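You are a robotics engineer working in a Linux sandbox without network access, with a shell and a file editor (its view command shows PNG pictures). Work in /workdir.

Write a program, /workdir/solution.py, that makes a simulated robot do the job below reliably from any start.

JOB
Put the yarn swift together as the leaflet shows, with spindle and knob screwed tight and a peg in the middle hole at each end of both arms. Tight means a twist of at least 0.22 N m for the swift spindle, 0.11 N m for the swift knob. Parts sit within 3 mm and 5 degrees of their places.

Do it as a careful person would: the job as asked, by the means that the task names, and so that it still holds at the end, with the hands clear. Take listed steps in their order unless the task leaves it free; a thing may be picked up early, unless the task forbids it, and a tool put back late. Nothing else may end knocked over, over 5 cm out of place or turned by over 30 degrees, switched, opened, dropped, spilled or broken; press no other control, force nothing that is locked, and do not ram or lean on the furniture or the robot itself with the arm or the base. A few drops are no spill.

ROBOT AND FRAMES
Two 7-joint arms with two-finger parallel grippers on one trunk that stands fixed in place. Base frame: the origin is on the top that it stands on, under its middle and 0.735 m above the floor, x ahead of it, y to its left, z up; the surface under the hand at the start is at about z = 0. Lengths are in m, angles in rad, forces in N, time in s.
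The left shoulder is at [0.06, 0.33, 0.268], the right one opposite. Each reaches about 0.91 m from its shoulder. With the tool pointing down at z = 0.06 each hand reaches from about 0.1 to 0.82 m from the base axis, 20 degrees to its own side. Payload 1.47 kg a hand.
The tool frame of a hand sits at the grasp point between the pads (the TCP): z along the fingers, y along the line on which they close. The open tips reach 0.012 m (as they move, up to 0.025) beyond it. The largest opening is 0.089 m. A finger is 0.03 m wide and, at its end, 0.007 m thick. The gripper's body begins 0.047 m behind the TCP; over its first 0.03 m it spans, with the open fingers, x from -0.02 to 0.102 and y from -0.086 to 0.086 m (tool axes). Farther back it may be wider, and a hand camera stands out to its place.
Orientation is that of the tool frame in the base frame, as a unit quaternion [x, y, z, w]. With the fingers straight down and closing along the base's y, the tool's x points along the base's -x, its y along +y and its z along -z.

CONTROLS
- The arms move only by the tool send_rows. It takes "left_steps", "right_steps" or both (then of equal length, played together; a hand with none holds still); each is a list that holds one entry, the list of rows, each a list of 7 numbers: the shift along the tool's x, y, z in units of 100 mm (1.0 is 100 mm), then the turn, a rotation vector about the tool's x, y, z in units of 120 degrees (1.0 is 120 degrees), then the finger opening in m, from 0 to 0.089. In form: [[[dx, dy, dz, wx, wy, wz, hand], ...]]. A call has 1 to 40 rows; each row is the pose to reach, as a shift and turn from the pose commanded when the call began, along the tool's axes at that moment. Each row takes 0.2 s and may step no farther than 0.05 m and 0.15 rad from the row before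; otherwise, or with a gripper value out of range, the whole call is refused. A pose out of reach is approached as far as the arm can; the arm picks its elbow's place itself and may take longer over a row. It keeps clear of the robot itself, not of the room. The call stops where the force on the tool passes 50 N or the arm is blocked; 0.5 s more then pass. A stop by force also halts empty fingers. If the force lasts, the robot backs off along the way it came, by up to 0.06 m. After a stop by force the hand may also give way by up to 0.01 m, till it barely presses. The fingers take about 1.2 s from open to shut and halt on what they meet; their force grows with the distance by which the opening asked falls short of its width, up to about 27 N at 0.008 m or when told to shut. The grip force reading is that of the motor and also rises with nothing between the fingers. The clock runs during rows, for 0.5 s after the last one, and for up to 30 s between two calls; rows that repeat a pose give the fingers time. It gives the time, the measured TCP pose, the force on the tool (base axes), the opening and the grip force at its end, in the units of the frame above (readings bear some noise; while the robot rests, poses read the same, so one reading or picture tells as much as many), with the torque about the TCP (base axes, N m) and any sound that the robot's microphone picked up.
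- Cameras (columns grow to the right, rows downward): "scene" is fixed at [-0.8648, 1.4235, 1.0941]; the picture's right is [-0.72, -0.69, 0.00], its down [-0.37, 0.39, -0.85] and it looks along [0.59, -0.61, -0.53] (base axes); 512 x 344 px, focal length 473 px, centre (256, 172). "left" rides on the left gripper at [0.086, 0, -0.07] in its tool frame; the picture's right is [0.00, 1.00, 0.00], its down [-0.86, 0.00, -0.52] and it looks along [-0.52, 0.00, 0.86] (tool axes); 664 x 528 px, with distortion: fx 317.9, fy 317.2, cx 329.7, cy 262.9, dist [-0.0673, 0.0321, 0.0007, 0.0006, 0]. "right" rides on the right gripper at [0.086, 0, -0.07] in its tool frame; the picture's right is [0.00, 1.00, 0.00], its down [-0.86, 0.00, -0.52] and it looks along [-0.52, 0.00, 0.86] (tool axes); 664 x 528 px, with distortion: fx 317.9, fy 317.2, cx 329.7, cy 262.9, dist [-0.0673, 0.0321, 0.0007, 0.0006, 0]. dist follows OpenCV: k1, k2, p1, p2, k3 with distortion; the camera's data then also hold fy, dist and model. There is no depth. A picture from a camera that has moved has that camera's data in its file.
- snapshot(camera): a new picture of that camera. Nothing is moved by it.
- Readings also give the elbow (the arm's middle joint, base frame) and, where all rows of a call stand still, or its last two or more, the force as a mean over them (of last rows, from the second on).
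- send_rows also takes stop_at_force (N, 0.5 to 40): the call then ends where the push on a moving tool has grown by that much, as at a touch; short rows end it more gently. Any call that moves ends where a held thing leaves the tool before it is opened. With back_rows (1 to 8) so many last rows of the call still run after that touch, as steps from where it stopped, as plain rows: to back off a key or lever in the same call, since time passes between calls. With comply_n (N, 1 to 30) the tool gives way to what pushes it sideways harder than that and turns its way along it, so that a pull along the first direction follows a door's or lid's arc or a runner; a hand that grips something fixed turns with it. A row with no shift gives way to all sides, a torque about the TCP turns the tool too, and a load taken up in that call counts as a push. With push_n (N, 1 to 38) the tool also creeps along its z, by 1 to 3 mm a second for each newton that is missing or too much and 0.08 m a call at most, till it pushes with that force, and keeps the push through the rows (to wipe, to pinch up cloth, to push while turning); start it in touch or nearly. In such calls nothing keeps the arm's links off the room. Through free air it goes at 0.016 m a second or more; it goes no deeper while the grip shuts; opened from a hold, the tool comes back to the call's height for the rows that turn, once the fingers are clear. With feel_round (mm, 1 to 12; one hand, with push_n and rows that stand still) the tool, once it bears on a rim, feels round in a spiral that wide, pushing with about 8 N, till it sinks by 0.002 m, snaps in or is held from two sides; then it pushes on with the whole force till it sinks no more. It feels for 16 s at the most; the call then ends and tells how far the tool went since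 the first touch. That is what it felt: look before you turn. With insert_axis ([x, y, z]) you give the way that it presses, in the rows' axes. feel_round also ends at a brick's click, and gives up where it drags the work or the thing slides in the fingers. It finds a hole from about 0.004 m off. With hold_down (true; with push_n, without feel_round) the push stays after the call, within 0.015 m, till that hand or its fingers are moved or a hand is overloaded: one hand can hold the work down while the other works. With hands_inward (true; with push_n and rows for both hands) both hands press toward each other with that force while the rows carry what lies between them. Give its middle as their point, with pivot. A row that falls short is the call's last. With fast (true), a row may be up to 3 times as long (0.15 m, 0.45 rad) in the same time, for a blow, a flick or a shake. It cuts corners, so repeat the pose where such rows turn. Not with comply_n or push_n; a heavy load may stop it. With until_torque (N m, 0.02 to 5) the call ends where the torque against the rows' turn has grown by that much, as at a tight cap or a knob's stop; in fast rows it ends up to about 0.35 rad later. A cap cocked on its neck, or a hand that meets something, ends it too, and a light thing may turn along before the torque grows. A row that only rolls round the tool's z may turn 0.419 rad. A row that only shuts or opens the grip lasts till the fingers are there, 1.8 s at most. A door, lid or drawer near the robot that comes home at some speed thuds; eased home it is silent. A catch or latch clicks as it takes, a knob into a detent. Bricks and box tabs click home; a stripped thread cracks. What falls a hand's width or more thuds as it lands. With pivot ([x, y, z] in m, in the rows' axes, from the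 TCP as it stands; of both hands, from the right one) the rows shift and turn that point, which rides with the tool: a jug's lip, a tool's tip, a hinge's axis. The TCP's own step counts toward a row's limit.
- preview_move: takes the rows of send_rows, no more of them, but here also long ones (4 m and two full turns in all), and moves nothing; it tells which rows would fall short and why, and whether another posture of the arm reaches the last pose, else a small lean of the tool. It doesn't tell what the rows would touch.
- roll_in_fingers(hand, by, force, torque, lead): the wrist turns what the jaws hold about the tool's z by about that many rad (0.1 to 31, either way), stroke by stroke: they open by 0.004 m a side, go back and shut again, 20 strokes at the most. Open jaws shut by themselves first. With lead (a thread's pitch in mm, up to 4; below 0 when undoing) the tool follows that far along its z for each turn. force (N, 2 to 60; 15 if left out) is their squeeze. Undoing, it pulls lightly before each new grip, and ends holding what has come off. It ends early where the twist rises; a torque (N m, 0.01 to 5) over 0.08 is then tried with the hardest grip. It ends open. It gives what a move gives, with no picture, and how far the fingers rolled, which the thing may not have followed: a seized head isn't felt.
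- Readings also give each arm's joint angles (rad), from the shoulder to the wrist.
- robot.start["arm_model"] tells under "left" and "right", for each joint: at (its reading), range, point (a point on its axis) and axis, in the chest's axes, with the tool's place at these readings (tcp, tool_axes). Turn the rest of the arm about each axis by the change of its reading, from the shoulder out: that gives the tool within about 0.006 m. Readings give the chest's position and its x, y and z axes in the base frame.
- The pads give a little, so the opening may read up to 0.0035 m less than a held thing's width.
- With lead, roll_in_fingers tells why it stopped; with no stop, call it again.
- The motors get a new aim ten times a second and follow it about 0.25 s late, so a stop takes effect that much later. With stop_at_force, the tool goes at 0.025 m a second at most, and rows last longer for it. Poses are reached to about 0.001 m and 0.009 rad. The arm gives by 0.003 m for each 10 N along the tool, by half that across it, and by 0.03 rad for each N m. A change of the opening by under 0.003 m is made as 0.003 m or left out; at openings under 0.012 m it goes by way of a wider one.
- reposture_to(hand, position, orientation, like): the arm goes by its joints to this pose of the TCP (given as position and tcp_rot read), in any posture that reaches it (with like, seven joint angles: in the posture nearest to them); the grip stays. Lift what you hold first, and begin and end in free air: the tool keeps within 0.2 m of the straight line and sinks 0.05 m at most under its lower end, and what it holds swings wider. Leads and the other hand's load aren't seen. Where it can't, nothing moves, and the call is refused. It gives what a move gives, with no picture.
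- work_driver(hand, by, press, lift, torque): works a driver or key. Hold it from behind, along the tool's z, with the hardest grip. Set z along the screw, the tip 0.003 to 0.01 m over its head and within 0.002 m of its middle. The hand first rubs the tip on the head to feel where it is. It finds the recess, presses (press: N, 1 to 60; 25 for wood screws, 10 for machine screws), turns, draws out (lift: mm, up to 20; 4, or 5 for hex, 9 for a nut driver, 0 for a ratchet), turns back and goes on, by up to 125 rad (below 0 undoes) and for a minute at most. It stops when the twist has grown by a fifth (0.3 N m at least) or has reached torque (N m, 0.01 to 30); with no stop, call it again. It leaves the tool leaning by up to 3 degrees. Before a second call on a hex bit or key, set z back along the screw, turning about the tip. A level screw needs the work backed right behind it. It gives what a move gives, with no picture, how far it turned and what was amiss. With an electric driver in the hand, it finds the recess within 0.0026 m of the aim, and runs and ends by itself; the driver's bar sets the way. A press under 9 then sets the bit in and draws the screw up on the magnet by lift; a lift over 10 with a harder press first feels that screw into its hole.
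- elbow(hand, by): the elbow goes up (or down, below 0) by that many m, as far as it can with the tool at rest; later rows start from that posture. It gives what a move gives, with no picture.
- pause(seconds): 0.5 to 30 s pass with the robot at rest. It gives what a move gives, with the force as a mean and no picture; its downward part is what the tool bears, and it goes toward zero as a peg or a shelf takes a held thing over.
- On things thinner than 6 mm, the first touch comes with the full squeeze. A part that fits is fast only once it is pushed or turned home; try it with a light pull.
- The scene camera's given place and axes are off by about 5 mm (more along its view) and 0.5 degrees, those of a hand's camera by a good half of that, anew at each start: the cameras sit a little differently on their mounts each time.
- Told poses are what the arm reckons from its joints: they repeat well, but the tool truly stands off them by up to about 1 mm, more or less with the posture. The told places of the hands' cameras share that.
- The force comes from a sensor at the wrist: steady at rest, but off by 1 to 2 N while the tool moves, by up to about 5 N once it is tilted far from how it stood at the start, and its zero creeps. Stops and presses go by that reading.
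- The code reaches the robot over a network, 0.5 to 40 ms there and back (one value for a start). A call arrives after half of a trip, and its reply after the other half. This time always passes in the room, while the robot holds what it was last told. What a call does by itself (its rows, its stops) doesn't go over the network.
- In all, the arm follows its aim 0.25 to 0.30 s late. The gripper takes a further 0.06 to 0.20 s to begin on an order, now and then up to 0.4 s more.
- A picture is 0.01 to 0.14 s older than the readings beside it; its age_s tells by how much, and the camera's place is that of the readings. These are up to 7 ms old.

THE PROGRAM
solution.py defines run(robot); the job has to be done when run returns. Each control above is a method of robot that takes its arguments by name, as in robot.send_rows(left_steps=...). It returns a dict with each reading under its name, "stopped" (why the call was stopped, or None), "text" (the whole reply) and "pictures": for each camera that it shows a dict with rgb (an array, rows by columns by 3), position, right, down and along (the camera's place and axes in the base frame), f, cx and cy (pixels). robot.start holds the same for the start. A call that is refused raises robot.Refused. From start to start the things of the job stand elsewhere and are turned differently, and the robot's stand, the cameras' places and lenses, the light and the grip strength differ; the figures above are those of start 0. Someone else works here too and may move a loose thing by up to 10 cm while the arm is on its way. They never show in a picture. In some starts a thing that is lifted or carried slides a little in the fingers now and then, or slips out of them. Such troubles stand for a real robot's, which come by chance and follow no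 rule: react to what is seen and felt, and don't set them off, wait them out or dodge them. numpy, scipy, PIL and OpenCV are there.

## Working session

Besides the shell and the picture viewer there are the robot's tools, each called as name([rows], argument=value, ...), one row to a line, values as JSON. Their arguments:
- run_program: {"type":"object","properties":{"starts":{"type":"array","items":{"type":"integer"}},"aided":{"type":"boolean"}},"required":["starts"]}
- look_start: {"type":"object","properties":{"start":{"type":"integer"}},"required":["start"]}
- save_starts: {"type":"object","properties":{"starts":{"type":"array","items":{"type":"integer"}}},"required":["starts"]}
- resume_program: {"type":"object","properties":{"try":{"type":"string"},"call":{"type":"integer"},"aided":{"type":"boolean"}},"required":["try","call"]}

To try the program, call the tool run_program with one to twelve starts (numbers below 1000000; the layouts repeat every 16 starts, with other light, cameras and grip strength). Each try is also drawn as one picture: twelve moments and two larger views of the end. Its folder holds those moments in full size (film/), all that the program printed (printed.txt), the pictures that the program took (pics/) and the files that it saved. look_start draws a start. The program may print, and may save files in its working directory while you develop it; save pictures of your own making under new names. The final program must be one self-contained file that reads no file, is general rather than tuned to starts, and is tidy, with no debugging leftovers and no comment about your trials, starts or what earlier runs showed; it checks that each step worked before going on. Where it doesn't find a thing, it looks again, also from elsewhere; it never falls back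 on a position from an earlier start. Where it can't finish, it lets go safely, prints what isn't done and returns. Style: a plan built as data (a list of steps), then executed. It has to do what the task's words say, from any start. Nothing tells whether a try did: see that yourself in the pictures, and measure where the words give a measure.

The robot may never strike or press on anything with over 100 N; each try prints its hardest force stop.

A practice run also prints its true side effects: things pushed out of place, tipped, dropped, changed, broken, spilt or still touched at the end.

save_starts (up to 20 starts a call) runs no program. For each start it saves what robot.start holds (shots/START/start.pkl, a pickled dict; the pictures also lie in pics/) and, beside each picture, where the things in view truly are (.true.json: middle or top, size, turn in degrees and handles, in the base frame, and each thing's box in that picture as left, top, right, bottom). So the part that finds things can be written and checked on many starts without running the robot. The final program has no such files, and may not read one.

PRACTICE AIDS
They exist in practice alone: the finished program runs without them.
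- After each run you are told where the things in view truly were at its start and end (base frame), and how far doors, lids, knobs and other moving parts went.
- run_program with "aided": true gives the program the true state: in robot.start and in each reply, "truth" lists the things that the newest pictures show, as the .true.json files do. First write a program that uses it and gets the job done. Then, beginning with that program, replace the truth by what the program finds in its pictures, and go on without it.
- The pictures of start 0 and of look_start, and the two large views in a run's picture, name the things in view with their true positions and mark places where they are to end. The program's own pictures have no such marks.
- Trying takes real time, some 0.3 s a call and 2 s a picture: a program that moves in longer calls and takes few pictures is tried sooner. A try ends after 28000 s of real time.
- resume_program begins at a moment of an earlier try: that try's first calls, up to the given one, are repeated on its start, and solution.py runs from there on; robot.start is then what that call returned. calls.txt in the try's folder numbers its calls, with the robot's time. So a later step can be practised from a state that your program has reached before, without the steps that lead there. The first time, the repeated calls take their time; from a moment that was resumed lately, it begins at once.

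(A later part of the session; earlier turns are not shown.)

```bash
cd /workdir && cat src/b_see.py
```

```text
# ---------------------------------------------------------------- pictures

SHOULDERS = {'left': np.array([0.06, 0.33, 0.268]), 'right': np.array([0.06, -0.33, 0.268])}
# The robot's own pieces on the table, as convex solids: the arms' bases and the mast between them.
STANDS = [*(lathe((radius, 0), (radius, top)) + shoulder * (1, 1, 0)
            for shoulder in SHOULDERS.values() for radius, top in ((0.062, 0.012), (0.049, 0.5))),
          lathe((0.047, 0), (0.04, 0.06)), box((-0.13, 0.07), (-0.025, 0.025), (0.09, 0.105)),
          lathe((0.018, 0.1), (0.018, 0.5)) - (0.007, 0, 0)]


def finger_reach(opening):
    """How far the finger tips stand beyond the TCP."""
    return float(np.interp(opening, (0.03, 0.04, 0.05, 0.07, 0.089), (0.025, 0.024, 0.0229, 0.0186, 0.0121)))


def finger_boxes(opening):
    """The fingers and their links in the tool's frame, as (xs, ys, zs)."""
    inner, tip = opening / 2, finger_reach(opening)
    pieces = ((0.015, 0.007, 0.0, 0.02), (0.015, 0.013, 0.018, 0.04), (0.018, 0.024, 0.036, 0.06),
              (0.018, 0.045, 0.055, 0.085))
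    return [((-wide, wide), (side * inner, side * (inner + thick)), (tip - end, tip - start))
            for side in (-1, 1) for wide, thick, start, end in pieces]


class View:
    """A picture of a hand camera.  mount is that camera's correction: a shift and a turn in its own axes."""

    def __init__(self, picture, mount, tcp, opening):
        self.image = cv2.GaussianBlur(picture['rgb'].astype(np.float32), (0, 0), 0.7)
        axes = np.column_stack([picture['right'], picture['down'], picture['along']])
        self.told = pose(picture['position'], Rotation.from_matrix(axes).as_rotvec())
        self.focal = np.array([picture['f'], picture.get('fy', picture['f'])])
        self.centre = np.array([picture['cx'], picture['cy']])
        self.distortion = picture.get('dist', (0, 0, 0, 0, 0))
        self.mount, self.tcp, self.opening = mount, tcp, opening
        self.refresh()

    def refresh(self):
        """Take up the present correction, and mask what the gripper hides."""
        self.camera = self.told @ pose(self.mount[:3], self.mount[3:])
        self.free = np.ones(self.image.shape[:2], np.uint8)
        for piece in finger_boxes(self.opening):
            self.paint(self.free, apply(self.tcp, box(*piece)), 0)
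        self.free[-50:] = 0
        self.free = cv2.erode(self.free, np.ones((5, 5), np.uint8), borderValue=0)

    def paint(self, image, corners, value):
        if self.depth(corners).min() > 0.005:
            cv2.fillConvexPoly(image, cv2.convexHull(self.project(corners).round().astype(np.int32)), value)

    def depth(self, points):
        return (points - self.camera[:3, 3]) @ self.camera[:3, 2]

    def rays(self, points):
        local = (points - self.camera[:3, 3]) @ self.camera[:3, :3]
        return local[..., :2] / np.maximum(local[..., 2:], 0.005)

    def project(self, points):
        k1, k2, p1, p2, k3 = self.distortion
        x, y = np.moveaxis(self.rays(points), -1, 0)
        r = np.minimum(x * x + y * y, 2.5)
        gain = 1 + r * (k1 + r * (k2 + r * k3))
        bent = [x * gain + 2 * p1 * x * y + p2 * (r + 2 * x * x), y * gain + 2 * p2 * x * y + p1 * (r + 2 * y * y)]
        return np.stack(bent, -1) * self.focal + self.centre

    def sample(self, image, pixels):
        """Values of an image at a 2-d array of pixel places; 0 outside it."""
        return cv2.remap(image, pixels.clip(-9, 9999).astype(np.float32), None, cv2.INTER_LINEAR)

    def shows(self, pixels):
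        return self.sample(self.free, pixels) > 0


# ---------------------------------------------------------------- fitting outlines

FLAT = (0.01, 0.01, 0.0003, 0.002, 0.002, 0.2)      # how far a pose may be off: x, y, z and turns about them
LEANING = (0.01, 0.01, 0.004, 0.3, 0.3, 0.2)
STANDING = (0.01, 0.01, 0.0003, 0.3, 0.3, 0.2)
LEVEL = (0.005, 0.005, 1e-6, 1e-6, 1e-6, 0.05)
ROCKING = (0.002, 0.002, 0.0003, 0.01, 0.03, 0.02)
IN_PLACE = (0.003, 0.003, 0.0003, 0.04, 0.04, 0.04)
BETWEEN_FINGERS = (0.003, 0.003, 0.0005, 0.005, 0.005, 0.03)
IN_FINGERS = (0.002, 0.001, 0.0005, 0.01, 0.05, 0.01)    # along and about the tool's axes
SLIDING = (0.006, 0.001, 0.004, 0.02, 0.2, 0.02)
MOUNT_SLACK = (0.003, 0.003, 0.005, 0.006, 0.006, 0.006)
PICTURE_DRIFT = 1.0                                 # pixels


class Silhouette:
    """The outline of a convex solid in a view."""

    def __init__(self, view, corners, paint):
        rays = view.rays(corners)
        order = cv2.convexHull((rays * 1000).astype(np.float32), returnPoints=False).ravel()
        sides = np.roll(rays[order], -1, 0) - rays[order]
        self.corners, self.paint, self.top = corners[order], paint, corners[:, 2].max()
        self.depths = np.maximum(view.depth(self.corners), 0.005)
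        self.lengths = norm(sides, axis=1) + 1e-12
        self.normals = np.column_stack([sides[:, 1], -sides[:, 0]]) / self.lengths[:, None]
        self.offsets = (rays[order] * self.normals).sum(1)

    def points(self, spacing):
        """Points of the solid, evenly spread along the outline, and its outward normals there."""
        ends = np.concatenate([[0], np.cumsum(np.minimum(self.lengths, 3))])
        along = np.arange(spacing / 2, ends[-1], spacing)
        side = np.searchsorted(ends, along) - 1
        following = (side + 1) % len(self.corners)
        share = (along - ends[side]) / np.diff(ends)[side]
        near, far = (1 - share) / self.depths[side], share / self.depths[following]
        share = (far / (near + far))[:, None]
        return self.corners[side] * (1 - share) + self.corners[following] * share, self.normals[side]

    def covers(self, rays):
        return (rays @ self.normals.T - self.offsets).max(1) < 0


def silhouettes(view, part):
    return [Silhouette(view, apply(part.pose, corners), paint) for corners, paint in part.shape.solids]


BORDER, CREASE, FAINT = 0, -1, -2       # labels of outline points; k > 0 is the rim of the kth bore


def outline(view, part, own, foreign):
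    """Where a part should show edges: points, outward normals, paints and labels."""
    shape, pixel, to_part = part.shape, 1 / view.focal[0], inv(part.pose)
    facing = np.sign(apply(to_part, [view.camera[:3, 3]])[0, 2])
    pieces = []
    for solid, (corners, paint) in zip(own, shape.solids):
        covers = [each for each in own if each is not solid] + foreign
        pieces.append((solid, 4 * pixel, FAINT if paint == 'steel' else BORDER, covers, None))
        if paint != 'steel' and shape is not BOARD:
            face = corners[facing * corners[:, 2] > (facing * corners[:, 2]).max() - 0.0015]
            pieces.append((Silhouette(view, apply(part.pose, face), 'crease'), 4 * pixel,
                           CREASE if shape.length else FAINT, covers, solid))
    for label, (x, z, radius) in enumerate(shape.bores, 1):
        rim = Silhouette(view, apply(part.pose, circle(radius, z, x)), 'bore')
        pieces.append((rim, rim.lengths.sum() / 16, label, foreign, None))
    found = []
    for piece, spacing, label, covers, within in pieces:
        points, normals = piece.points(spacing)
        if len(points):
            keep = view.shows(view.project(points)[None])[0] & (view.depth(points) > 0.02)
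            rays, out = view.rays(points), 1.5 * pixel * normals
            for cover in covers:
                keep &= ~(cover.covers(rays + out) & (cover.paint == piece.paint))
                keep &= ~((cover.covers(rays + out) | cover.covers(rays - out)) & (cover.top > points[:, 2] + 0.001))
            if within is not None:
                keep &= within.covers(rays + 2 * out)
            if shape.length and shape is not BOARD:     # a bar's lower edges are lost in its shadow
                keep &= np.abs(apply(to_part, points)[:, 2] - shape.height * (facing < 0)) > 0.001
            count = keep.sum()
            found.append((points[keep], normals[keep], np.tile(PAINTS[piece.paint], (count, 1, 1)),
                          np.full(count, label), np.full(count, piece.paint in ('bore', 'crease'))))
    return [np.concatenate(column) for column in zip(*found)]


def find_edges(view, pixels, normals, paints, by_brightness, reach):
    """Offset and strength of the likeliest edge along each normal, within reach pixels."""
    steps = np.arange(-reach - 2, reach + 2.01, 0.5)
    lines = pixels[:, None] + steps[None, :, None] * normals[:, None]
    across = (normals[:, ::-1] * (-1, 1))[:, None]
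    colour = sum(view.sample(view.image, lines + k * across) for k in (-1.2, 0, 1.2)) / 3
    slope = np.einsum('nsc,npc->nsp', colour[:, :-2] - colour[:, 2:], paints).max(2)
    free = view.shows(lines)
    peak = free[:, :-2] & free[:, 2:] & (slope >= np.roll(slope, 1, 1)) & (slope > np.roll(slope, -1, 1))
    peak[:, [0, -1]] = False
    index, steps = np.arange(1, len(steps) - 1), steps[1:-1]
    inner, outer = (colour[:, (index + k).clip(0, len(index) + 1)] + 4 for k in (-3, 3))
    light_in, light_out = inner.sum(2, keepdims=True), outer.sum(2, keepdims=True)
    change = norm(inner / light_in - outer / light_out, axis=2) + 0.08 * np.abs(np.log(light_in / light_out))[..., 0]
    score = np.where(by_brightness[:, None], slope, change * np.sqrt((slope / 12).clip(0, 1)))
    best = (score * peak * np.exp(-0.6 * (steps / reach) ** 2)).argmax(1).clip(1, len(steps) - 2)
    rows = np.arange(len(best))
    before, at, after = (slope[rows, best + k] for k in (-1, 0, 1))
    offset = steps[best] + (0.25 * (before - after) / np.minimum(before - 2 * at + after, -1e-6)).clip(-0.3, 0.3)
    return offset, at * peak[rows, best]


@dataclass
class Fit:
    parts: list         # at their fitted poses
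    marks: np.ndarray   # per outline point: view, part, label, whether on an edge, whether red just inside

    def share(self, view=None, part=None, label=None):
        """The share of the chosen outline points that lie on an edge."""
        marks = self.marks[(self.marks[:, 2] != FAINT) | (self.marks[:, 3] > 0)]
        for column, wanted in enumerate((view, part, label)):
            if wanted is not None:
                marks = marks[marks[:, column] == wanted]
        return marks[:, 3].sum() / max(len(marks), 12)

    @property
    def quality(self):
        """From 0 to 1: how well the first part fits, by its edges, its middle hole and its colour."""
        shape, own = self.parts[0].shape, self.marks[(self.marks[:, 1] == 0) & (self.marks[:, 2] == BORDER)]
        edges = (self.share(part=0) + max((self.share(view, 0) for view in set(own[:, 0])), default=0)) / 2
        red = own[:, 4].sum() / max(len(own), 1)
        plausible = red > 0.3 if shape.solids[0][1] == 'red' else red < 0.6
        return (0.6 * edges + 0.4 * self.share(part=0, label=1) if shape.bores else edges) * (1 if plausible else 0.5)

    @property
    def pose(self):
        return self.parts[0].pose


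def fit(parts, views, slack, frame=None, swing=0.0, reach=8, others=(), mount=None):
    """Move the parts as one body, about the frame's origin and axes, till their outlines lie on the views' edges.

    The swift's arms may also swing singly about the frame's z.  Others only hide things.  A given mount is fitted as well.
    The unknowns are: the body's pose, the swings, a small drift of each picture, and the mount.
    """
    frame = parts[0].pose if frame is None else frame
    local = [inv(frame) @ part.pose for part in parts]
    swings = [max(swing * (part.shape in ARMS), 1e-7) for part in parts]
    drifts = [PICTURE_DRIFT if len(views) > 1 else 1e-3] * 2 * len(views)
    slack = np.concatenate([slack, swings, drifts, MOUNT_SLACK if mount is not None else []])
    state = np.concatenate([np.zeros(6 + len(swings) + len(drifts)), mount if mount is not None else []])
    drift = state[6 + len(swings):][:len(drifts)].reshape(-1, 2)
    hiding = [[solid for other in others for solid in silhouettes(view, other)] for view in views]

    def moved():
        body = frame @ pose(state[:3], state[3:6])
        return body, [part.at(body @ about(z=state[6 + k]) @ local[k]) for k, part in enumerate(parts)]

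    marks = np.zeros((0, 5), int)
    for span in [r for r in (20, 14, 11, 8, 6, 4) if r <= reach] + [3, 2, 2]:
        body, now = moved()
        rows, edges, labels, reds = [], [], [], []
        for v, view in enumerate(views):
            solids = [silhouettes(view, part) for part in now]
            for k, part in enumerate(now):
                foreign = hiding[v] + [solid for j, group in enumerate(solids) if j != k for solid in group]
                edge = outline(view, part, solids[k], foreign)
                if not edge or len(edge[0]) < 3:
                    continue
                points, normals, paints, label, by_brightness = edge
                pixels = view.project(points)
                pull = ((view.project(points + 1e-5 * np.eye(3)[:, None]) - pixels) * normals).sum(2).T / 1e-5
                twist = np.cross(points - body[:3, 3], pull) @ body[:3, :3]
                row = [pull @ frame[:3, :3], twist, twist[:, 2:] * (np.arange(len(parts)) == k),
                       np.kron(np.arange(len(views)) == v, normals)]
                if mount is not None:
                    axes = view.camera[:3, :3]
                    row += [-pull @ axes, -np.cross(points - view.camera[:3, 3], pull) @ axes]
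                rows.append(np.hstack(row))
                edges.append(find_edges(view, pixels + drift[v], normals, paints, by_brightness, span))
                labels += [(v, k, each) for each in label]
                inside = view.sample(view.image, (pixels + drift[v] - 2.5 * normals)[None])[0] + 3
                reds += list(inside[:, 0] > 1.35 * inside[:, 1])
        if not rows:
            break
        rows, (offset, strength) = np.vstack(rows), np.hstack(edges)
        step = np.zeros(len(state))
        for round_ in range(6):
            scale = max(0.6, span / (1 + round_) / 1.5)
            weight = ((strength - 2) / 8).clip(0, 1) / (1 + ((offset - rows @ step) / scale) ** 2) ** 2 / (2 * scale) ** 2
            step = np.linalg.solve(rows.T @ (rows * weight[:, None]) + np.diag(slack ** -2.0),
                                   rows.T @ (weight * offset) - state / slack ** 2)
        state += step
        marks = np.column_stack([labels, (np.abs(offset - rows @ step) < 1.3) & (strength > 4), reds])
        if mount is not None:
            mount[:] = state[-6:]
            for view in views:
                view.refresh()
    return Fit(moved()[1], marks)
```

```bash
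cd /workdir && cat src/c_find.py; cat xw.py; cat x26.py | tail -60; cat mk.py; cat shim.py
```

```text
# ---------------------------------------------------------------- finding things

CELL = 0.002    # of the maps
UPRIGHT, LYING = np.eye(4), about(y=PI / 2)
SPINDLE_DIP = 0.28      # the spindle lies on its collar alone, or also on its tip
RESTS = {SPINDLE: [LYING], PEG: [UPRIGHT, LYING], KNOB: [UPRIGHT, LYING]}


def disc(diameter):
    cells = int(diameter / CELL) | 1
    return cv2.getStructuringElement(cv2.MORPH_ELLIPSE, (cells, cells))


def spread(views, points):
    """What the views show at a grid of points, as maps of how red, green, white and hole-like it is there."""
    total, weights = np.zeros((4, *points.shape[:2]), np.float32), np.full(points.shape[:2], 1e-3, np.float32)
    for view in views:
        clear = view.free.copy()
        for solid in STANDS:
            view.paint(clear, np.minimum(solid, (1, 1, 0.105)), 0)
        pixels, depth = view.project(points), view.depth(points)
        weight = (view.sample(clear, pixels) * (depth > 0.03) / (depth ** 2 + 0.01)).astype(np.float32)
        if weight.any():
            red, green, blue = np.log(np.moveaxis(view.sample(view.image, pixels), -1, 0) + 3)
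            total += weight * np.stack([((red - green - 0.22) / 0.15).clip(0, 1) * (blue - green > -0.85),
                                        ((green - red - 0.02) / 0.08).clip(0, 1) * (green > blue),
                                        cv2.morphologyEx(blue, cv2.MORPH_TOPHAT, disc(0.042)).clip(0, 0.5) * 2,
                                        cv2.morphologyEx(green, cv2.MORPH_BLACKHAT, disc(0.016)).clip(0, 0.7) / 0.7])
            weights += weight
    maps = dict(zip(('red', 'green', 'white', 'bore'), total / weights))
    return dict(maps, steel=maps['white'])


def grid(low, high):
    """Points at height 0; rows go along y and columns along x."""
    x, y = np.meshgrid(np.arange(low[0], high[0], CELL), np.arange(low[1], high[1], CELL))
    return np.stack([x, y, np.zeros_like(x)], -1)


def fill(image, corners, origin, value):
    """Draw the plan of a convex solid into a map whose first cell lies at origin."""
    cells = ((corners[:, :2] - origin) / CELL * 16).round().astype(np.int32)
    cv2.fillConvexPoly(image, cv2.convexHull(cells), value, shift=4)


def templates(shape, frame):
    """Kernels, by kind of map, that answer to the shape lying so, with its middle over the origin."""
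    half = math.ceil(np.abs(apply(frame, shape.corners)[:, :2]).max() / CELL) + 6
    masks, whole = {}, np.zeros((2 * half + 1,) * 2, np.uint8)
    for corners, paint in shape.solids:
        for mask in (masks.setdefault(paint, np.zeros_like(whole)), whole):
            fill(mask, apply(frame, corners), -half * CELL, 1)
    margins = {paint: cv2.dilate(mask, disc(0.018)) * (1 - whole) for paint, mask in masks.items()}
    if shape.bores and frame[2, 2] > 0.9:
        masks['bore'] = np.zeros_like(whole)
        for x, z, radius in shape.bores:
            fill(masks['bore'], apply(frame, circle(radius - 0.0015, z, x)), -half * CELL, 1)
        margins['bore'] = whole * (1 - cv2.dilate(masks['bore'], disc(0.008)))
    return {paint: (mask / mask.sum() - 0.8 * margins[paint] / margins[paint].sum()).astype(np.float32)
            for paint, mask in masks.items() if paint != 'pale'}


def squared(part, dip=SPINDLE_DIP):
    """The nearest pose in which the part stands or lies squarely on the table, the board or the rack."""
    up = part.pose[2, :3]
    if part.shape.length or abs(up[2]) > 0.7:
        rest = np.sign(up) * (np.abs(up) == np.abs(up).max())
    else:
        rest = up * (1, 1, 0) + (0, 0, -dip * (part.shape is SPINDLE and up[2] < -dip / 2))
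    frame = pose(part.middle, -lean(part.pose[:3, :3] @ rest)) @ shift(*-part.middle) @ part.pose
    if part.shape is PEG and rest[2] > 0.5:
        return shift(z=RACK_TOP - frame[2, 3]) @ frame
    lowest = apply(frame, part.shape.corners)[:, 2].min()
    return shift(z=BOARD_TOP * (lowest > BOARD_TOP / 2) - lowest) @ frame


def measure(part, views, others=(), reach=8):
    """The best fit of a loose part near its pose; it is taken to lean only where that fits clearly better."""
    def attempt(frame, slack, span):
        guess = part.at(frame)
        return fit([guess], views, slack, shift(*guess.middle), reach=span, others=others)

    in_hole = part.shape is PEG and tilt(part.pose) < 0.6
    leaning = STANDING if in_hole else LEANING
    free, retries = attempt(part.pose, leaning, reach), []
    if 0.2 < free.quality < 0.8 and part.shape.length:
        retries = [squared(free.parts[0]) @ shift(x) for x in (-0.016, -0.008, 0.008, 0.016)]
    elif 0.2 < free.quality < 0.8 and part.shape in (RING, KNOB):
        retries = [pose(free.parts[0].middle, (0.55 * math.cos(way), 0.55 * math.sin(way), 0))
                   @ shift(z=-part.shape.height / 2) for way in np.arange(6) * PI / 3]
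    elif free.quality < 0.6 and in_hole:
        retries = [levelled(part.pose) @ about(size * math.cos(way), size * math.sin(way))
                   for size in (0.15, 0.3) for way in np.arange(12) * PI / 6]
    free = max([free] + [attempt(frame, leaning, 6) for frame in retries], key=lambda each: each.quality)
    square = attempt(squared(free.parts[0]), FLAT, 6)
    return square if square.quality > free.quality - (0.02 if part.shape.length else 0.08) else free


class Scene:
    """What is known of the table: the board and the things on and around it."""

    def __init__(self, parts, board=None):
        self.parts = {part.name: part for part in parts}
        self.board = board

    def known(self, *without):
        return [part for part in self.parts.values()
                if part.pose is not None and part.name not in [other.name for other in without]]

    def off_board(self, points):
        """How far points lie outside the board's edge; below 0 on the board."""
        local = apply(inv(self.board.pose), points)
        return (np.abs(local[..., :2]) - (BOARD.length / 2, BOARD.width / 2)).max(-1)

    def ground(self, points):
        return BOARD_TOP * (self.off_board(points) < 0)

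    def leaflet(self, points):
        """The height to keep above for the leaflet, which leans back from the board's far edge."""
        local = apply(inv(self.board.pose), points)
        beyond = local[..., 1] - BOARD.width / 2 - 0.012
        return (beyond * 1.4).clip(0, LEAFLET_TOP) * (np.abs(local[..., 0]) < 0.36)

    def find_board(self, views):
        """The board's x runs along it to the right, and its y away from the robot."""
        points = grid((-0.2, -0.9), (0.8, 0.9)) + (0, 0, BOARD_TOP)
        green = cv2.morphologyEx((spread(views, points)['green'] > 0.5).astype(np.uint8), cv2.MORPH_OPEN, disc(0.02))
        _, patches, sizes, _ = cv2.connectedComponentsWithStats(cv2.dilate(green, disc(0.07)))
        cells = points[(patches == sizes[1:, cv2.CC_STAT_AREA].argmax() + 1) & (green > 0)] if green.any() else []
        if len(cells) * CELL ** 2 < 0.3 * BOARD.length * BOARD.width:
            raise Setback('the green board is not in the pictures')
        middle, size, angle = cv2.minAreaRect(cells[:, :2].astype(np.float32))
        yaw = wrap(math.radians(angle) + PI / 2 * (size[0] < size[1]) + PI / 2, PI) - PI / 2
        guess = Part('board', BOARD, pose((*middle, 0), (0, 0, yaw)))
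        self.board = fit([guess], views, FLAT, reach=14, others=self.known()).parts[0]

    def candidates(self, part, rest, views, around, radius):
        """Poses, best first, at which the maps look like the part resting so."""
        area = apply(self.board.pose, box((-0.68, 0.68), (-0.45, 0.3), (0,)))[:, :2]
        low, high = area.min(0), area.max(0)
        if around is not None:
            margin = radius + part.shape.length / 2 + 0.05
            low, high = np.maximum(low, around[:2] - margin), np.minimum(high, around[:2] + margin)
        if (high - low).min() < 0.05:
            return []
        points, frame = grid(low, high), rest @ shift(z=-part.shape.height / 2)
        frame = shift(z=-apply(frame, part.shape.corners)[:, 2].min()) @ frame
        floor, upright = self.ground(points), rest[2, 2] > 0.9
        feature = part.shape.bores[-1][1] if part.shape.bores else 0.93 * part.shape.height
        level = apply(frame, [(0, 0, feature if upright else part.shape.height / 2)])[0, 2]
        maps = spread(views, points + (floor + level)[..., None] * (0, 0, 1))
        taken = (self.leaflet(points) > 0.02).astype(np.uint8)
        for other in self.known(part):
            for corners, _ in other.shape.solids:
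                fill(taken, apply(other.pose, corners), low, 1)
        extent = norm(apply(frame, part.shape.corners)[:, :2], axis=1).max()
        if part.shape.length:
            yaws = np.arange(0, PI, 0.006 / extent)
        else:
            yaws = [0.0] if abs(rest[2, 2]) > 0.9 else np.arange(0, 2 * PI, 0.008 / extent)
        best, which = np.full(floor.shape, -9.0, np.float32), np.zeros(floor.shape)
        maps = {paint: each * (1 - taken) for paint, each in maps.items()}
        for yaw in yaws:
            score = sum(cv2.filter2D(maps[paint], -1, kernel, borderType=cv2.BORDER_CONSTANT)
                        for paint, kernel in templates(part.shape, about(z=yaw) @ frame).items())
            which[score > best] = yaw
            best = np.maximum(best, score)
        peaks = (best == cv2.dilate(best, disc(0.03))) & (best > 0.2) & (taken == 0)
        if around is not None:
            peaks &= norm(points[..., :2] - around[:2], axis=2) < radius
        order = np.argsort(2 * self.off_board(points[peaks]).clip(0) - best[peaks])[:8]
        return [pose(point + (0, 0, z), (0, 0, yaw)) @ frame
                for point, z, yaw in zip(points[peaks][order], floor[peaks][order], which[peaks][order])]

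    def search(self, part, views, around=None, radius=0.2):
        """The best fit of the part in the views, however it rests; None if it is not there."""
        others, best = self.known(part), None
        rests = RESTS.get(part.shape, [UPRIGHT])
        for frame in (frame for rest in rests for frame in self.candidates(part, rest, views, around, radius)):
            guess = part.at(frame)
            near = sorted((view for view in views if view.shows(view.project(guess.middle)[None, None]).all()),
                          key=lambda view: norm(view.camera[:3, 3] - guess.middle))[:3]
            found = measure(guess.at(squared(guess)), near, others, 6)
            if found.quality > (best.quality if best else 0.55) and all(
                    other.gap([found.parts[0].middle]) > 0 for other in others):
                best = found
                if best.quality > 0.88:
                    break
        return best
ATTEMPTS = 1
def watch(J, hand, scene=True):
    R = J.left.robot
    hand.look()
    seen = {(x['name'], tuple(x['centre'])): x for x in R.truth or []}
    if scene:
        R.snapshot(camera='scene')
        seen.update({(x['name'], tuple(x['centre'])): x for x in R.truth or []})
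    log('   W', ' | '.join('%s %s y%.0f t%.0f' % (x['name'].split()[-1], (np.array(x['centre']) * 1000).round().astype(int).tolist(), x['yaw'], x['tilt'])
                           for x in sorted(seen.values(), key=lambda x: (x['name'], x['centre'])) if any(k in x['name'] for k in ('peg', 'arm', 'lower swift', 'ring', 'knob')) and 'rack' not in x['name']))
    return seen
Job.withdraw = lambda s: None
Done = Setback
def use(f):
    for _s in PLAN:
        if _s.enter.__name__ == 'steer_in': _s.enter = f
def gauge(s, hand, step, refit=False):
    view = hand.look(); arm = s.parts[step.on]
    if refit: s.sight_load(hand, view)
    seen = fit([arm], [view], ROCKING, others=s.scene.known(arm))
    return (seen.pose @ step.offset)[:3, 3], apply(hand.load.pose, [(0, 0, -0.016)])[0], seen
def intact(s):
    R = s.left.robot; R.snapshot(camera='scene')
    pegs = [x for x in R.truth if 'peg' in x['name']]; foot = [x for x in R.truth if 'lower swift' in x['name']]
    log('   W', [((np.array(x['centre']) * 1000).round().astype(int).tolist(), x['tilt']) for x in pegs + foot])
    return len(pegs) == 4 and all(x['tilt'] < 10 for x in pegs)
def move(hand, d, step=0.0015, **k):
    return hand.send(line(hand.aim, shift(*d) @ hand.aim, step), **k)
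ATTEMPTS = 1
def watch(J, hand, scene=True):
    R = J.left.robot
    hand.look()
    seen = {(x['name'], tuple(x['centre'])): x for x in R.truth or []}
    if scene:
        R.snapshot(camera='scene')
        seen.update({(x['name'], tuple(x['centre'])): x for x in R.truth or []})
    log('   W', ' | '.join('%s %s y%.0f t%.0f' % (x['name'].split()[-1], (np.array(x['centre']) * 1000).round().astype(int).tolist(), x['yaw'], x['tilt'])
                           for x in sorted(seen.values(), key=lambda x: (x['name'], x['centre'])) if any(k in x['name'] for k in ('peg', 'arm', 'lower swift', 'ring', 'knob')) and 'rack' not in x['name']))
    return seen
Job.withdraw = lambda s: None
Done = Setback
def use(f):
    for _s in PLAN:
        if _s.enter.__name__ == 'steer_in': _s.enter = f
def gauge(s, hand, step, refit=False):
    view = hand.look(); arm = s.parts[step.on]
    if refit: s.sight_load(hand, view)
    seen = fit([arm], [view], ROCKING, others=s.scene.known(arm))
    return (seen.pose @ step.offset)[:3, 3], apply(hand.load.pose, [(0, 0, -0.016)])[0], seen
def intact(s):
    R = s.left.robot; R.snapshot(camera='scene')
    pegs = [x for x in R.truth if 'peg' in x['name']]; foot = [x for x in R.truth if 'lower swift' in x['name']]
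    log('   W', [((np.array(x['centre']) * 1000).round().astype(int).tolist(), x['tilt']) for x in pegs + foot])
    return len(pegs) == 4 and all(x['tilt'] < 10 for x in pegs)
def move(hand, d, step=0.0015, **k):
    return hand.send(line(hand.aim, shift(*d) @ hand.aim, step), **k)
def steer_in(s, hand, step, free):
    hole, tip, seen = gauge(s, hand, step, True); peg, grip = hand.load, hand.grip
    out = hole - s.parts['lower foot'].pose[:3, 3]; out[2] = 0; out /= norm(out); side = np.cross((0, 0, 1), out)
    OFFS = [(0, 0), (0.5, 0), (-0.5, 0), (0, 0.6), (0, -0.6), (0.9, 0), (-0.9, 0), (0.4, 0.4), (-0.4, -0.4), (0.3, 0), (-0.3, 0), (0, 1.2), (0, -1.2), (0.7, 0.7), (-0.7, 0.7), (1.3, 0), (-1.3, 0), (0, 0), (0.5, -0.5), (-0.6, 0)]
    for k, (a, b) in enumerate(OFFS):
        log('TRIAL drop', a, b)
        move(hand, hole - tip + (a * out + b * side) / 1000 - (0, 0, 0.0008))
        hole, tip, seen = gauge(s, hand, step)
        s.release(hand); hand.send([hand.aim] * 2)
        view = hand.look(); T = [x for x in hand.robot.truth if 'peg' in x['name']]; x = min(T, key=lambda x: norm(x['centre'] - tip))
        seen = fit([s.parts[step.on]], [view], LEVEL, others=s.scene.known(s.parts[step.on])); hole = (seen.pose @ step.offset)[:3, 3]
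        log('   W peg', x['centre'], x['tilt'], 'arm sh%.2f' % seen.share(), (hole * 1000).round(1))
        if abs(x['centre'][2] - 0.115) > 0.002 or seen.share() < 0.6: intact(s); break
        hand.glide(placed(hand.aim, hole + (0, 0, 0.083)), 0.004); hand.set_opening(0.0)
        hand.load, hand.grip = peg, inv(hand.tcp) @ placed(hand.tcp @ grip, np.r_[hand.tcp[:2, 3], 0.0812])
        move(hand, (0, 0, 0.020), 0.002)
        s.sight_swift([hand.look()]) if k % 5 == 4 else 0
        hole, tip, seen = gauge(s, hand, step, True)
        if (seen.share() < 0.7 or k % 5 == 4) and not intact(s): break
    raise Done
use(steer_in)
"""mk.py final | mk.py [from=RUN:STEP] [stop=N] [x=FILE]"""
import sys,glob,base64,pickle
A=dict(a.split('=') if '=' in a else (a,1) for a in sys.argv[1:])
src='\n\n\n'.join(open(f).read().strip('\n') for f in sorted(glob.glob('/workdir/src/*.py')))+'\n'
if 'final' not in A:
    state,call,step='',0,0
    if 'from' in A:
        run,k=A['from'].split(':');raw=open(f'/workdir/runs/{run}/state_{k}.pkl','rb').read();d=pickle.loads(raw)
        state,call,step=base64.b64encode(raw).decode(),d['call'],int(A.get('step',d['step'] if isinstance(d['step'],int) else 99))
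        print('resume',run,'call',call,'step',step)
    src+=f"\nRESUME_STATE={state!r}\nRESUME_CALL={call}\nRESUME_STEP={step}\nSTOP_STEP={int(A.get('stop',99))}\n"+open('/workdir/shim.py').read()
    if 'x' in A: src+='\n'+open(A['x']).read()
compile(src,'solution.py','exec');open('/workdir/solution.py','w').write(src)


# ================================================================ DEV SHIM
import pickle, base64, time, traceback, os
np.set_printoptions(precision=4, suppress=True, linewidth=200)
_LOG = open('log.txt', 'w')
def log(*a):
    print(*a, file=_LOG, flush=True)
def _p(T):
    if T is None: return 'None'
    e = Rotation.from_matrix(T[:3, :3]).as_euler('ZYX', degrees=True)
    return '(%.1f %.1f %.1f y%.1f t%.1f)' % (*(T[:3, 3] * 1000), e[0], np.degrees(tilt(T)))
class _Robot:
    def __init__(s, robot):
        s._r = robot; s.start = robot.start; s.Refused = robot.Refused; s.n = RESUME_CALL; s.shots = []; s.truth = robot.start.get('truth'); s.t = 0
    def __getattr__(s, name):
        def f(**kw):
            r = getattr(s._r, name)(**kw)
            s.n += 1
            if name == 'preview_move':
                if not r['text'].startswith('every'): log('      preview:', r['text'][:240])
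                return r
            s.t = r.get('time', s.t)
            if r.get('truth'): s.truth = r['truth']
            if name != 'snapshot':
                side = kw.get('hand') or ('left' if 'left_steps' in kw else 'right')
                o = {k: v for k, v in kw.items() if 'steps' not in k}
                ex = ' | '.join(l for l in r['text'].split('\n') if not l.startswith(('left_', 'right_', 'chest', 'time', 'left joints', 'right joints', 'truth')))
                ex = ex.replace("the force on the tool changed by as much as was asked; the commanded pose now lies on the row's line, as far along as the tool got", 'TOUCH').replace('the torque grew by the amount asked; the commanded pose is now the measured one', 'TORQUE')
                log('      #%d %.0fs %s %s n%d %s' % (s.n, s.t, name[:4], side[0], len(kw.get(side + '_steps', [[]])[0]), o or ''), np.round(np.array(r[side + '_position']) * 1000, 1), 'w%.1f' % (r[side + '_width'] * 1000),
                    'F', np.round(r[side + '_wrist_force'], 1), 'T', np.round(r[side + '_ft_torque'], 2), ex[:260])
            else:
                s.last = r
            return r
        return f
def _snap(): return {p.name: (p.pose, p.base and p.base.name) for p in JOB.parts.values()}
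_look = Hand.look
def _dev_look(s):
    v = _look(s); R = s.robot; pic = dict(R.last['pictures'][s.side])
    pic['rgb'] = cv2.imencode('.jpg', pic['rgb'], [cv2.IMWRITE_JPEG_QUALITY, 97, cv2.IMWRITE_JPEG_SAMPLING_FACTOR, cv2.IMWRITE_JPEG_SAMPLING_FACTOR_444])[1]
    R.shots.append(dict(call=R.n, side=s.side, pic=pic, tcp=s.tcp, w=s.width, mount=s.mount.copy(), truth=R.last.get('truth'), grip=s.grip, load=s.load and s.load.name,
                        before=_snap()))
    log('      #%d shot %d %s' % (R.n, len(R.shots) - 1, s.side)); return v
Hand.look = _dev_look
def terr(part):
    T = JOB.left.robot.truth
    if not T or part.pose is None: return ''
    key = {'lower foot': 'lower swift foot', 'upper foot': 'upper swift foot'}.get(part.name, [w for w in part.name.split() if w not in ('lower', 'upper')][0])
    T = [x for x in T if key in x['name'] and ('arm' not in part.name or (x['tilt'] > 90) == ('upper' in part.name))]
    if not T: return ''
    c = part.shape.corners; mid = apply(part.pose, [(c.min(0) + c.max(0)) / 2])[0]
    x = min(T, key=lambda x: norm(x['centre'] - mid)); return 'err %s true %s y%.0f t%d' % (np.round((mid - x['centre']) * 1000, 1), x['centre'], x['yaw'], x['tilt'])
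def truth(*keys):
    for x in JOB.left.robot.truth or []:
        if any(k in x['name'] for k in keys): log('   T', x['name'], x['centre'], x['yaw'], x['tilt'])
def _after(cls, name, text):
    f = getattr(cls, name, None)
    if f is None: return
    def g(s, *a, **k):
        t0 = time.process_time()
        try: r = f(s, *a, **k)
        except Setback as e:
            log('  !', name, e); raise
        if name in ('locate', 'sight_load', 'sight_swift', 'close_on') and JOB.left.robot.shots: JOB.left.robot.shots[-1]['after'] = _snap()
        try: tx = text(s, r, *a, **k)
        except Exception as e: tx = repr(e)
        log('   ', name, tx, '%.1fs' % (time.process_time() - t0)); return r
    g.__name__ = name
    setattr(cls, name, g)
_fit = fit
FITS = []
def fit(*a, **k):
    global LAST
    LAST = _fit(*a, **k); FITS.append(LAST); del FITS[:-60]
    if a[2] is ROCKING:
        h = next(h for h in JOB.hands if h.load); tip = apply(h.load.pose, [(0, 0, -0.016)])[0]; t = apply(inv(LAST.pose), [tip])[0]; e = np.sign(t[0])
        log('    rock sh%.2f hole z %.2f  tip radial %.2f tang %.2f depth %.2f' % (LAST.share(), 1000 * apply(LAST.pose, [(e * 0.145, 0, 0.018)])[0, 2], 1000 * (e * t[0] - 0.145), 1000 * e * t[1], 1000 * (0.018 - t[2])))
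    return LAST
def chosen(part):
    return next((f for f in FITS[::-1] if any(p.pose is part.pose for p in f.parts)), LAST)
_after(Scene, 'search', lambda s, r, p, *a, **k: (p.name, r and ('q%.2f' % r.quality, _p(r.pose), terr(r.parts[0]))))
_after(Bench, 'calibrate', lambda s, r, h, *a: (h.side, np.round(h.mount * 1000, 1).tolist(), 'q%.2f' % LAST.quality))
_after(Bench, 'locate', lambda s, r, p, h: (p.name, 'q%.2f' % chosen(p).quality, _p(p.pose), terr(p)))
_after(Bench, 'close_on', lambda s, r, h, p, t: (p.name, 'sh%.2f' % LAST.share(), _p(LAST.pose), terr(LAST.parts[0]), 'grip', _p(h.grip)))
_after(Bench, 'sight_load', lambda s, r, h, v: ('sh%.2f q%.2f' % (chosen(h.load).share(), chosen(h.load).quality), 'grip', _p(h.grip), terr(h.load)))
def _sw(s, r, *a):
    L = chosen(s.parts['lower foot'])
    return ('sh%.2f' % L.share(), [(p.name, '%.2f' % L.share(part=k), _p(p.pose)) for k, p in enumerate(L.parts) if p.shape.length and p.name != 'upper foot'], terr(L.parts[0]))
_after(Bench, 'sight_swift', _sw)
_after(Bench, 'first_in_reach', lambda s, r, o, what, *a: '%s: %s %s c%.2f %s %s' % (what, r.hand.side[0].upper(), np.round(r.hand.polar(r.tcp), 2).tolist(), r.cost, r.opening or '', '' if r.direct or not r.part else 'INDIRECT'))
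for _n in ('feel_in', 'catch_thread', 'steer_in'):
    _after(Job, _n, lambda s, r, h, st, f: (r, 'over floor %.1f' % (((h.load.pose - s.seat(st))[2, 3] - st.rest) * 1000), 'free', np.round(f, 1)))
_after(Bench, 'in_place', lambda s, r, p, v: (p.name, bool(r), 'sh%.2f' % LAST.share(), 'd%.1f' % (1000 * apart(LAST.pose, p.pose)[0]), _p(LAST.pose), terr(LAST.parts[0])))
_after(Job, 'steady', lambda s, r: r.side)
ALL_STEPS = list(PLAN)
for _s in PLAN: _s.enter = getattr(Job, _s.enter.__name__)
_after(Bench, 'set_down', lambda s, r, h: '')
_init = Job.__init__
def _dev_init(s, robot, *a):
    global JOB
    _init(s, robot, *a); JOB = s
    if RESUME_STATE:
        st = pickle.loads(base64.b64decode(RESUME_STATE))
        s.scene.board = Part('board', BOARD, st['board']); s.home = st.get('home', st['parts']['lower foot'][0])
        for n, (T, m, *_) in st['parts'].items():
            if m is True: m = next((x.on for x in ALL_STEPS if x.part == n), 'board')
            if n in s.parts: s.parts[n].pose, s.parts[n].base = T, s.parts.get(m, s.scene.board) if m else None
        for h, d in zip(s.hands, st['hands']):
            h.__dict__.update(d); h.load = h.load and s.parts[h.load]
Job.__init__ = _dev_init
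def checkpoint(k):
    s = JOB; n = s.left.robot.n
    if s.scene.board is not None:
        pickle.dump(dict(call=n, step=k, home=s.home, board=s.scene.board.pose, parts=_snap(),
                         hands=[dict(mount=h.mount, aim=h.aim, opening=h.opening, grip=h.grip, taken_at=h.taken_at, load=h.load and h.load.name) for h in s.hands]), open('state_%s.pkl' % k, 'wb'))
    log('=== STEP', k, 'call', n)
SEEN = []
def dump(): pickle.dump(JOB.left.robot.shots, open('shots.pkl', 'wb'))
def _wrap_step(k, st):
    act = st.action
    def a(job, step):
        checkpoint(k if k not in SEEN else '%dr%d' % (k, SEEN.count(k))); SEEN.append(k); log('===', act.__name__, step.part)
        try: act(job, step)
        except Setback as e:
            log('  !!', e); dump(); raise
        for p in job.mounted(): log('      M', p.name, _p(p.pose), terr(p))
        dump()
    a.__name__ = act.__name__; a.__doc__ = act.__doc__
    st.action = a
_run = run
def run(robot):
    R = _Robot(robot)
    for k, st in enumerate(PLAN): _wrap_step(k, st)
    del PLAN[STOP_STEP:]
    n = len(PLAN)
    del PLAN[:RESUME_STEP]
    t0 = time.process_time()
    try:
        _run(R); checkpoint(n)
        if 'experiment' in globals(): experiment(JOB)
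    except Exception:
        log(traceback.format_exc()); print(traceback.format_exc()[-700:])
    finally:
        pickle.dump(R.shots, open('shots.pkl', 'wb'))
        print('calls', R.n, 'shots', len(R.shots), 'sim %.0f cpu %.0f' % (R.t, time.process_time() - t0))
```

```bash
cd /workdir && ls runs | tail -22 && cat runs/026_start19/log.txt | cut -c1-260 | tail -32; ls runs/026_start19 runs/026_start19/film
```

```text
017_start8
017_start9
018_start8
019_start15
020_start16
020_start17
020_start18
020_start19
020_start20
020_start23
020_start24
020_start25
020_start28
020_start29
020_start30
020_start31
021_start19
022_start19
023_start19
024_start19
025_start19
026_start19
      #451 983s send r n18  [ 340.3 -357.2  159.8] w33.6 F [-0.6 -0.1  0.4] T [ 0.01 -0.08 -0.01] 
      #452 984s send r n1  [ 340.3 -357.2  159.8] w37.6 F [-0.2  0.3  0.6] T [-0.04 -0.02  0.  ] 
      #453 shot 0 right
    locate ('peg 4', 'q0.92', '(341.6 -358.2 27.0 y-0.6 t0.0)', 'err [ 1.6 -0.2 -0.5] true [0.34, -0.358, 0.062] y-90 t0') 0.3s
    first_in_reach to the peg 4: R [0.28, -0.1, 0.11, -3.04, 0.0, 0.0] c0.02 0.038  0.0s
      #455 986s send r n3  [ 342.1 -358.4  159.5] w37.6 F [-0.5  0.1  0.6] T [-0.02 -0.06 -0.01] 
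      #456 989s send r n13 {'stop_at_force': 5} [ 342.  -358.1  109.4] w37.6 F [-0.4  0.4  0.6] T [-0.07 -0.04  0.  ] 
      #457 shot 1 right
      #458 990s send r n1  [ 341.9 -358.2  109.4] w19.6 F [-0.3  0.4  0.3] T [-0.05 -0.03  0.  ] 
    close_on ('peg 4', 'sh0.97', '(341.3 -358.4 26.4 y-0.4 t0.1)', 'err [ 1.4 -0.5 -1.1] true [0.34, -0.358, 0.062] y-90 t0', 'grip', '(-0.6 0.0 83.0 y0.4 t180.0)') 0.2s
      #459 992s send r n6  [ 341.8 -358.5  129.8] w19.6 F [-0.4  0.2  0.1] T [-0.04 -0.04 -0.01] 
    first_in_reach to the place of the peg 4: R [0.31, 1.12, 0.16, -2.65, 0.0, -0.0] c0.17   0.1s
      #461 997s send r n22  [194.6 -54.4 210.9] w19.6 F [-0.2  0.1  0.4] T [-0.02 -0.02  0.  ] 
      #462 998s send r n1  [194.6 -54.5 209.6] w19.6 F [-0.5  0.2  0.4] T [-0.04 -0.07 -0.01] 
      #463 shot 2 right
    sight_load ('sh0.87 q0.87', 'grip', '(-1.5 -0.1 83.0 y0.4 t179.9)', 'err [ 0.5  0.1 -0.9] true [0.194, -0.056, 0.162] y3 t0') 0.2s
    sight_swift ('sh0.80', [('lower foot', '0.42', '(338.5 -49.3 9.0 y91.0 t0.0)'), ('lower arm', '0.84', '(338.5 -49.3 63.4 y92.2 t0.0)'), ('upper arm', '0.91', '(338.5 -49.3 63.4 y2.1 t0.0)')], 'err [-0.5  0.7 -0. ] true [0.339, -0.05, 0.02] y-89 t0') 1.2s
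      #464 1001s send r n5  [193.5 -53.2 183.8] w19.6 F [-0.1  0.2  0.5] T [-0.04  0.   -0.01] 
      #465 shot 3 right
    sight_load ('sh0.91 q0.91', 'grip', '(-1.6 0.2 83.0 y0.4 t179.5)', 'err [-0.2  0.3 -0.7] true [0.194, -0.055, 0.136] y3 t0') 0.2s
    rock sh0.82 hole z 81.23  tip radial -0.32 tang -0.77 depth -3.54
TRIAL drop 0 0
      #466 1002s send r n3  [193.4 -53.8 180. ] w19.6 F [-0.2  0.3  0.3] T [-0.05 -0.01  0.  ] 
      #467 shot 4 right
    rock sh0.83 hole z 81.60  tip radial -0.25 tang -0.03 depth 0.62
      #468 1004s send r n1  [193.4 -53.8 180.1] w33.6 F [-0.3  0.3  0.3] T [-0.05 -0.02 -0.01] 
      #469 1005s send r n2  [193.4 -53.8 180.1] w33.6 F [-0.3  0.4  0.3] T [-0.06 -0.03 -0.01] 
      #470 shot 5 right
   W peg [0.146, -0.121, 0.01] 90 arm sh0.26 [193.2 -54.8  81.4]
   W [([113, -118, 10], 90), ([278, 4, 27], 74), ([418, -171, 19], 90), ([337, -47, 20], 0)]
  !! 
=== STEP 18 call 471
runs/026_start19:
calls.txt
film
film.png
log.txt
pics
printed.txt
shots.pkl
solution.py
state_17.pkl
state_18.pkl

runs/026_start19/film:
00_978s.png
01_978s.png
02_978s.png
03_1005s.png
04_1005s.png
05_1005s.png
06_1005s.png
07_1005s.png
08_1005s.png
09_1005s.png
10_1005s.png
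11_1005s.png
```

```bash
cd /workdir && cat tr.sh; for r in 020_start16 020_start17 020_start18 020_start19 020_start20 020_start23 020_start24 020_start25 020_start28 020_start29 020_start30 020_start31; do echo "## $r"; grep -E "slip_in|!! .*peg" runs/$r/log.txt | cut -c1-110; done
```

```text
grep -E "TRIAL|rock|steer_in|   W|!|in_place|Error|thud|stopped" runs/$1/log.txt | sed 's/  */ /g; s/, /,/g; s/rock sh//; s/hole z//; s/tip radial/r/; s/tang/t/; s/depth/d/; s/#.*heard/heard/; s/#.*stopped in/stopped in/' | cut -c1-150 | awk '/TRIAL/{printf "\n"} {printf "%s;", $0}'
## 020_start16
## 020_start17
## 020_start18
    slip_in (False, 'over floor 6.3', 'free', array([-0.2, -0.2, -0.4])) 0.0s
    slip_in (True, 'over floor 0.1', 'free', array([-0.5, -0.1, -0.6])) 0.0s
    slip_in (False, 'over floor 3.9', 'free', array([-0.2, -0.2, -0.7])) 0.0s
    slip_in (True, 'over floor -0.5', 'free', array([-0.2, -0.1, -0.5])) 0.0s
    slip_in (False, 'over floor 5.3', 'free', array([ 0.4, -0.1, -0.5])) 0.0s
    slip_in (True, 'over floor -0.1', 'free', array([ 0.5, -0.2, -0.6])) 0.0s
    slip_in (False, 'over floor 15.1', 'free', array([ 0.1, -0.1, -0.5])) 0.0s
    slip_in (False, 'over floor 0.0', 'free', array([ 0.2,  0.1, -0.7])) 0.0s
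    slip_in (False, 'over floor -0.2', 'free', array([ 0. ,  0.1, -0.9])) 0.0s
    slip_in (False, 'over floor -0.1', 'free', array([ 0. , -0.3, -0.6])) 0.0s
    slip_in (False, 'over floor 15.9', 'free', array([ 0. , -0.1, -0.4])) 0.0s
  !! the peg 4 does not go into its place
    slip_in (False, 'over floor -0.5', 'free', array([ 0.3, -0.3, -0.5])) 0.0s
    slip_in (False, 'over floor -0.7', 'free', array([ 0.1,  0. , -0.8])) 0.0s
    slip_in (False, 'over floor 15.1', 'free', array([ 0. , -0.1, -0.9])) 0.0s
    slip_in (False, 'over floor 13.8', 'free', array([ 0.2,  0. , -0.9])) 0.0s
    slip_in (False, 'over floor 14.3', 'free', array([-0.3,  0.2, -0.9])) 0.0s
  !! the peg 4 does not go into its place
  !! no hand has a free way to the peg 4
  !! no hand has a free way to the peg 4
## 020_start19
    slip_in (True, 'over floor 0.1', 'free', array([-0.2,  0.2,  0.5])) 0.0s
    slip_in (True, 'over floor 0.0', 'free', array([0. , 0.1, 0. ])) 0.0s
    slip_in (True, 'over floor 0.4', 'free', array([-0.3,  0.2,  0.1])) 0.0s
    slip_in (True, 'over floor -0.1', 'free', array([-0.5,  0.1,  0.7])) 0.0s
  !! the peg 4 is not seen in its place
## 020_start20
    slip_in (True, 'over floor -0.1', 'free', array([-0.5,  0.1, -0.4])) 0.0s
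    slip_in (True, 'over floor 0.3', 'free', array([-0.2, -0.5, -0.5])) 0.0s
    slip_in (True, 'over floor 0.3', 'free', array([-0.3, -0.2, -0.4])) 0.0s
    slip_in (False, 'over floor 1.9', 'free', array([-0.7, -0.3, -0.7])) 0.0s
    slip_in (True, 'over floor -0.6', 'free', array([-0.3,  0. , -0.5])) 0.0s
  !! the peg 4 is not seen in its place
  !! no hand has a free way to the peg 4
  !! no hand has a free way to the peg 4
  !! no hand has a free way to the peg 4
## 020_start23
## 020_start24
    slip_in (True, 'over floor 0.1', 'free', array([ 0.2, -0.4,  0.6])) 0.0s
    slip_in (True, 'over floor 0.1', 'free', array([ 0.1,  0. , -0.1])) 0.0s
    slip_in (False, 'over floor 18.8', 'free', array([ 0.3, -0.5,  0.7])) 0.0s
    slip_in (False, 'over floor 18.1', 'free', array([ 0.5, -0.4,  0.4])) 0.0s
    slip_in (False, 'over floor 17.3', 'free', array([ 0.4, -0.4,  0.4])) 0.0s
    slip_in (False, 'over floor 16.8', 'free', array([ 0.3, -0.3,  0.6])) 0.0s
    slip_in (False, 'over floor 16.3', 'free', array([ 0.3, -0.5,  0.4])) 0.0s
  !! the peg 3 does not go into its place
    slip_in (False, 'over floor 1.0', 'free', array([-0.4, -0.1, -0.2])) 0.0s
    slip_in (False, 'over floor 0.2', 'free', array([-0.5, -0.2, -0.4])) 0.0s
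    slip_in (False, 'over floor 0.0', 'free', array([-0.4,  0. , -0.3])) 0.0s
    slip_in (False, 'over floor 15.6', 'free', array([-0.5,  0.1, -0.5])) 0.0s
    slip_in (False, 'over floor 14.0', 'free', array([-0.2,  0.1, -0.3])) 0.0s
  !! the peg 3 does not go into its place
    slip_in (False, 'over floor -0.4', 'free', array([-0.3, -0.1, -0.4])) 0.0s
    slip_in (True, 'over floor 0.1', 'free', array([-0.4, -0.1, -0.6])) 0.0s
    slip_in (False, 'over floor 4.6', 'free', array([-0.5,  0.7, -1.3])) 0.0s
    slip_in (False, 'over floor 4.5', 'free', array([-0.4,  0.8, -1.4])) 0.0s
    slip_in (True, 'over floor 0.1', 'free', array([-0.7,  0.8, -1.5])) 0.0s
## 020_start25
## 020_start28
## 020_start29
## 020_start30
    slip_in (True, 'over floor -0.3', 'free', array([ 0. ,  0. , -0.1])) 0.0s
    slip_in (True, 'over floor 0.5', 'free', array([-0.2, -0.2, -0.2])) 0.0s
    slip_in (True, 'over floor -0.5', 'free', array([ 0.3, -0.4, -1.3])) 0.0s
    slip_in (True, 'over floor 0.4', 'free', array([ 0. , -0.3,  0.3])) 0.0s
## 020_start31
```

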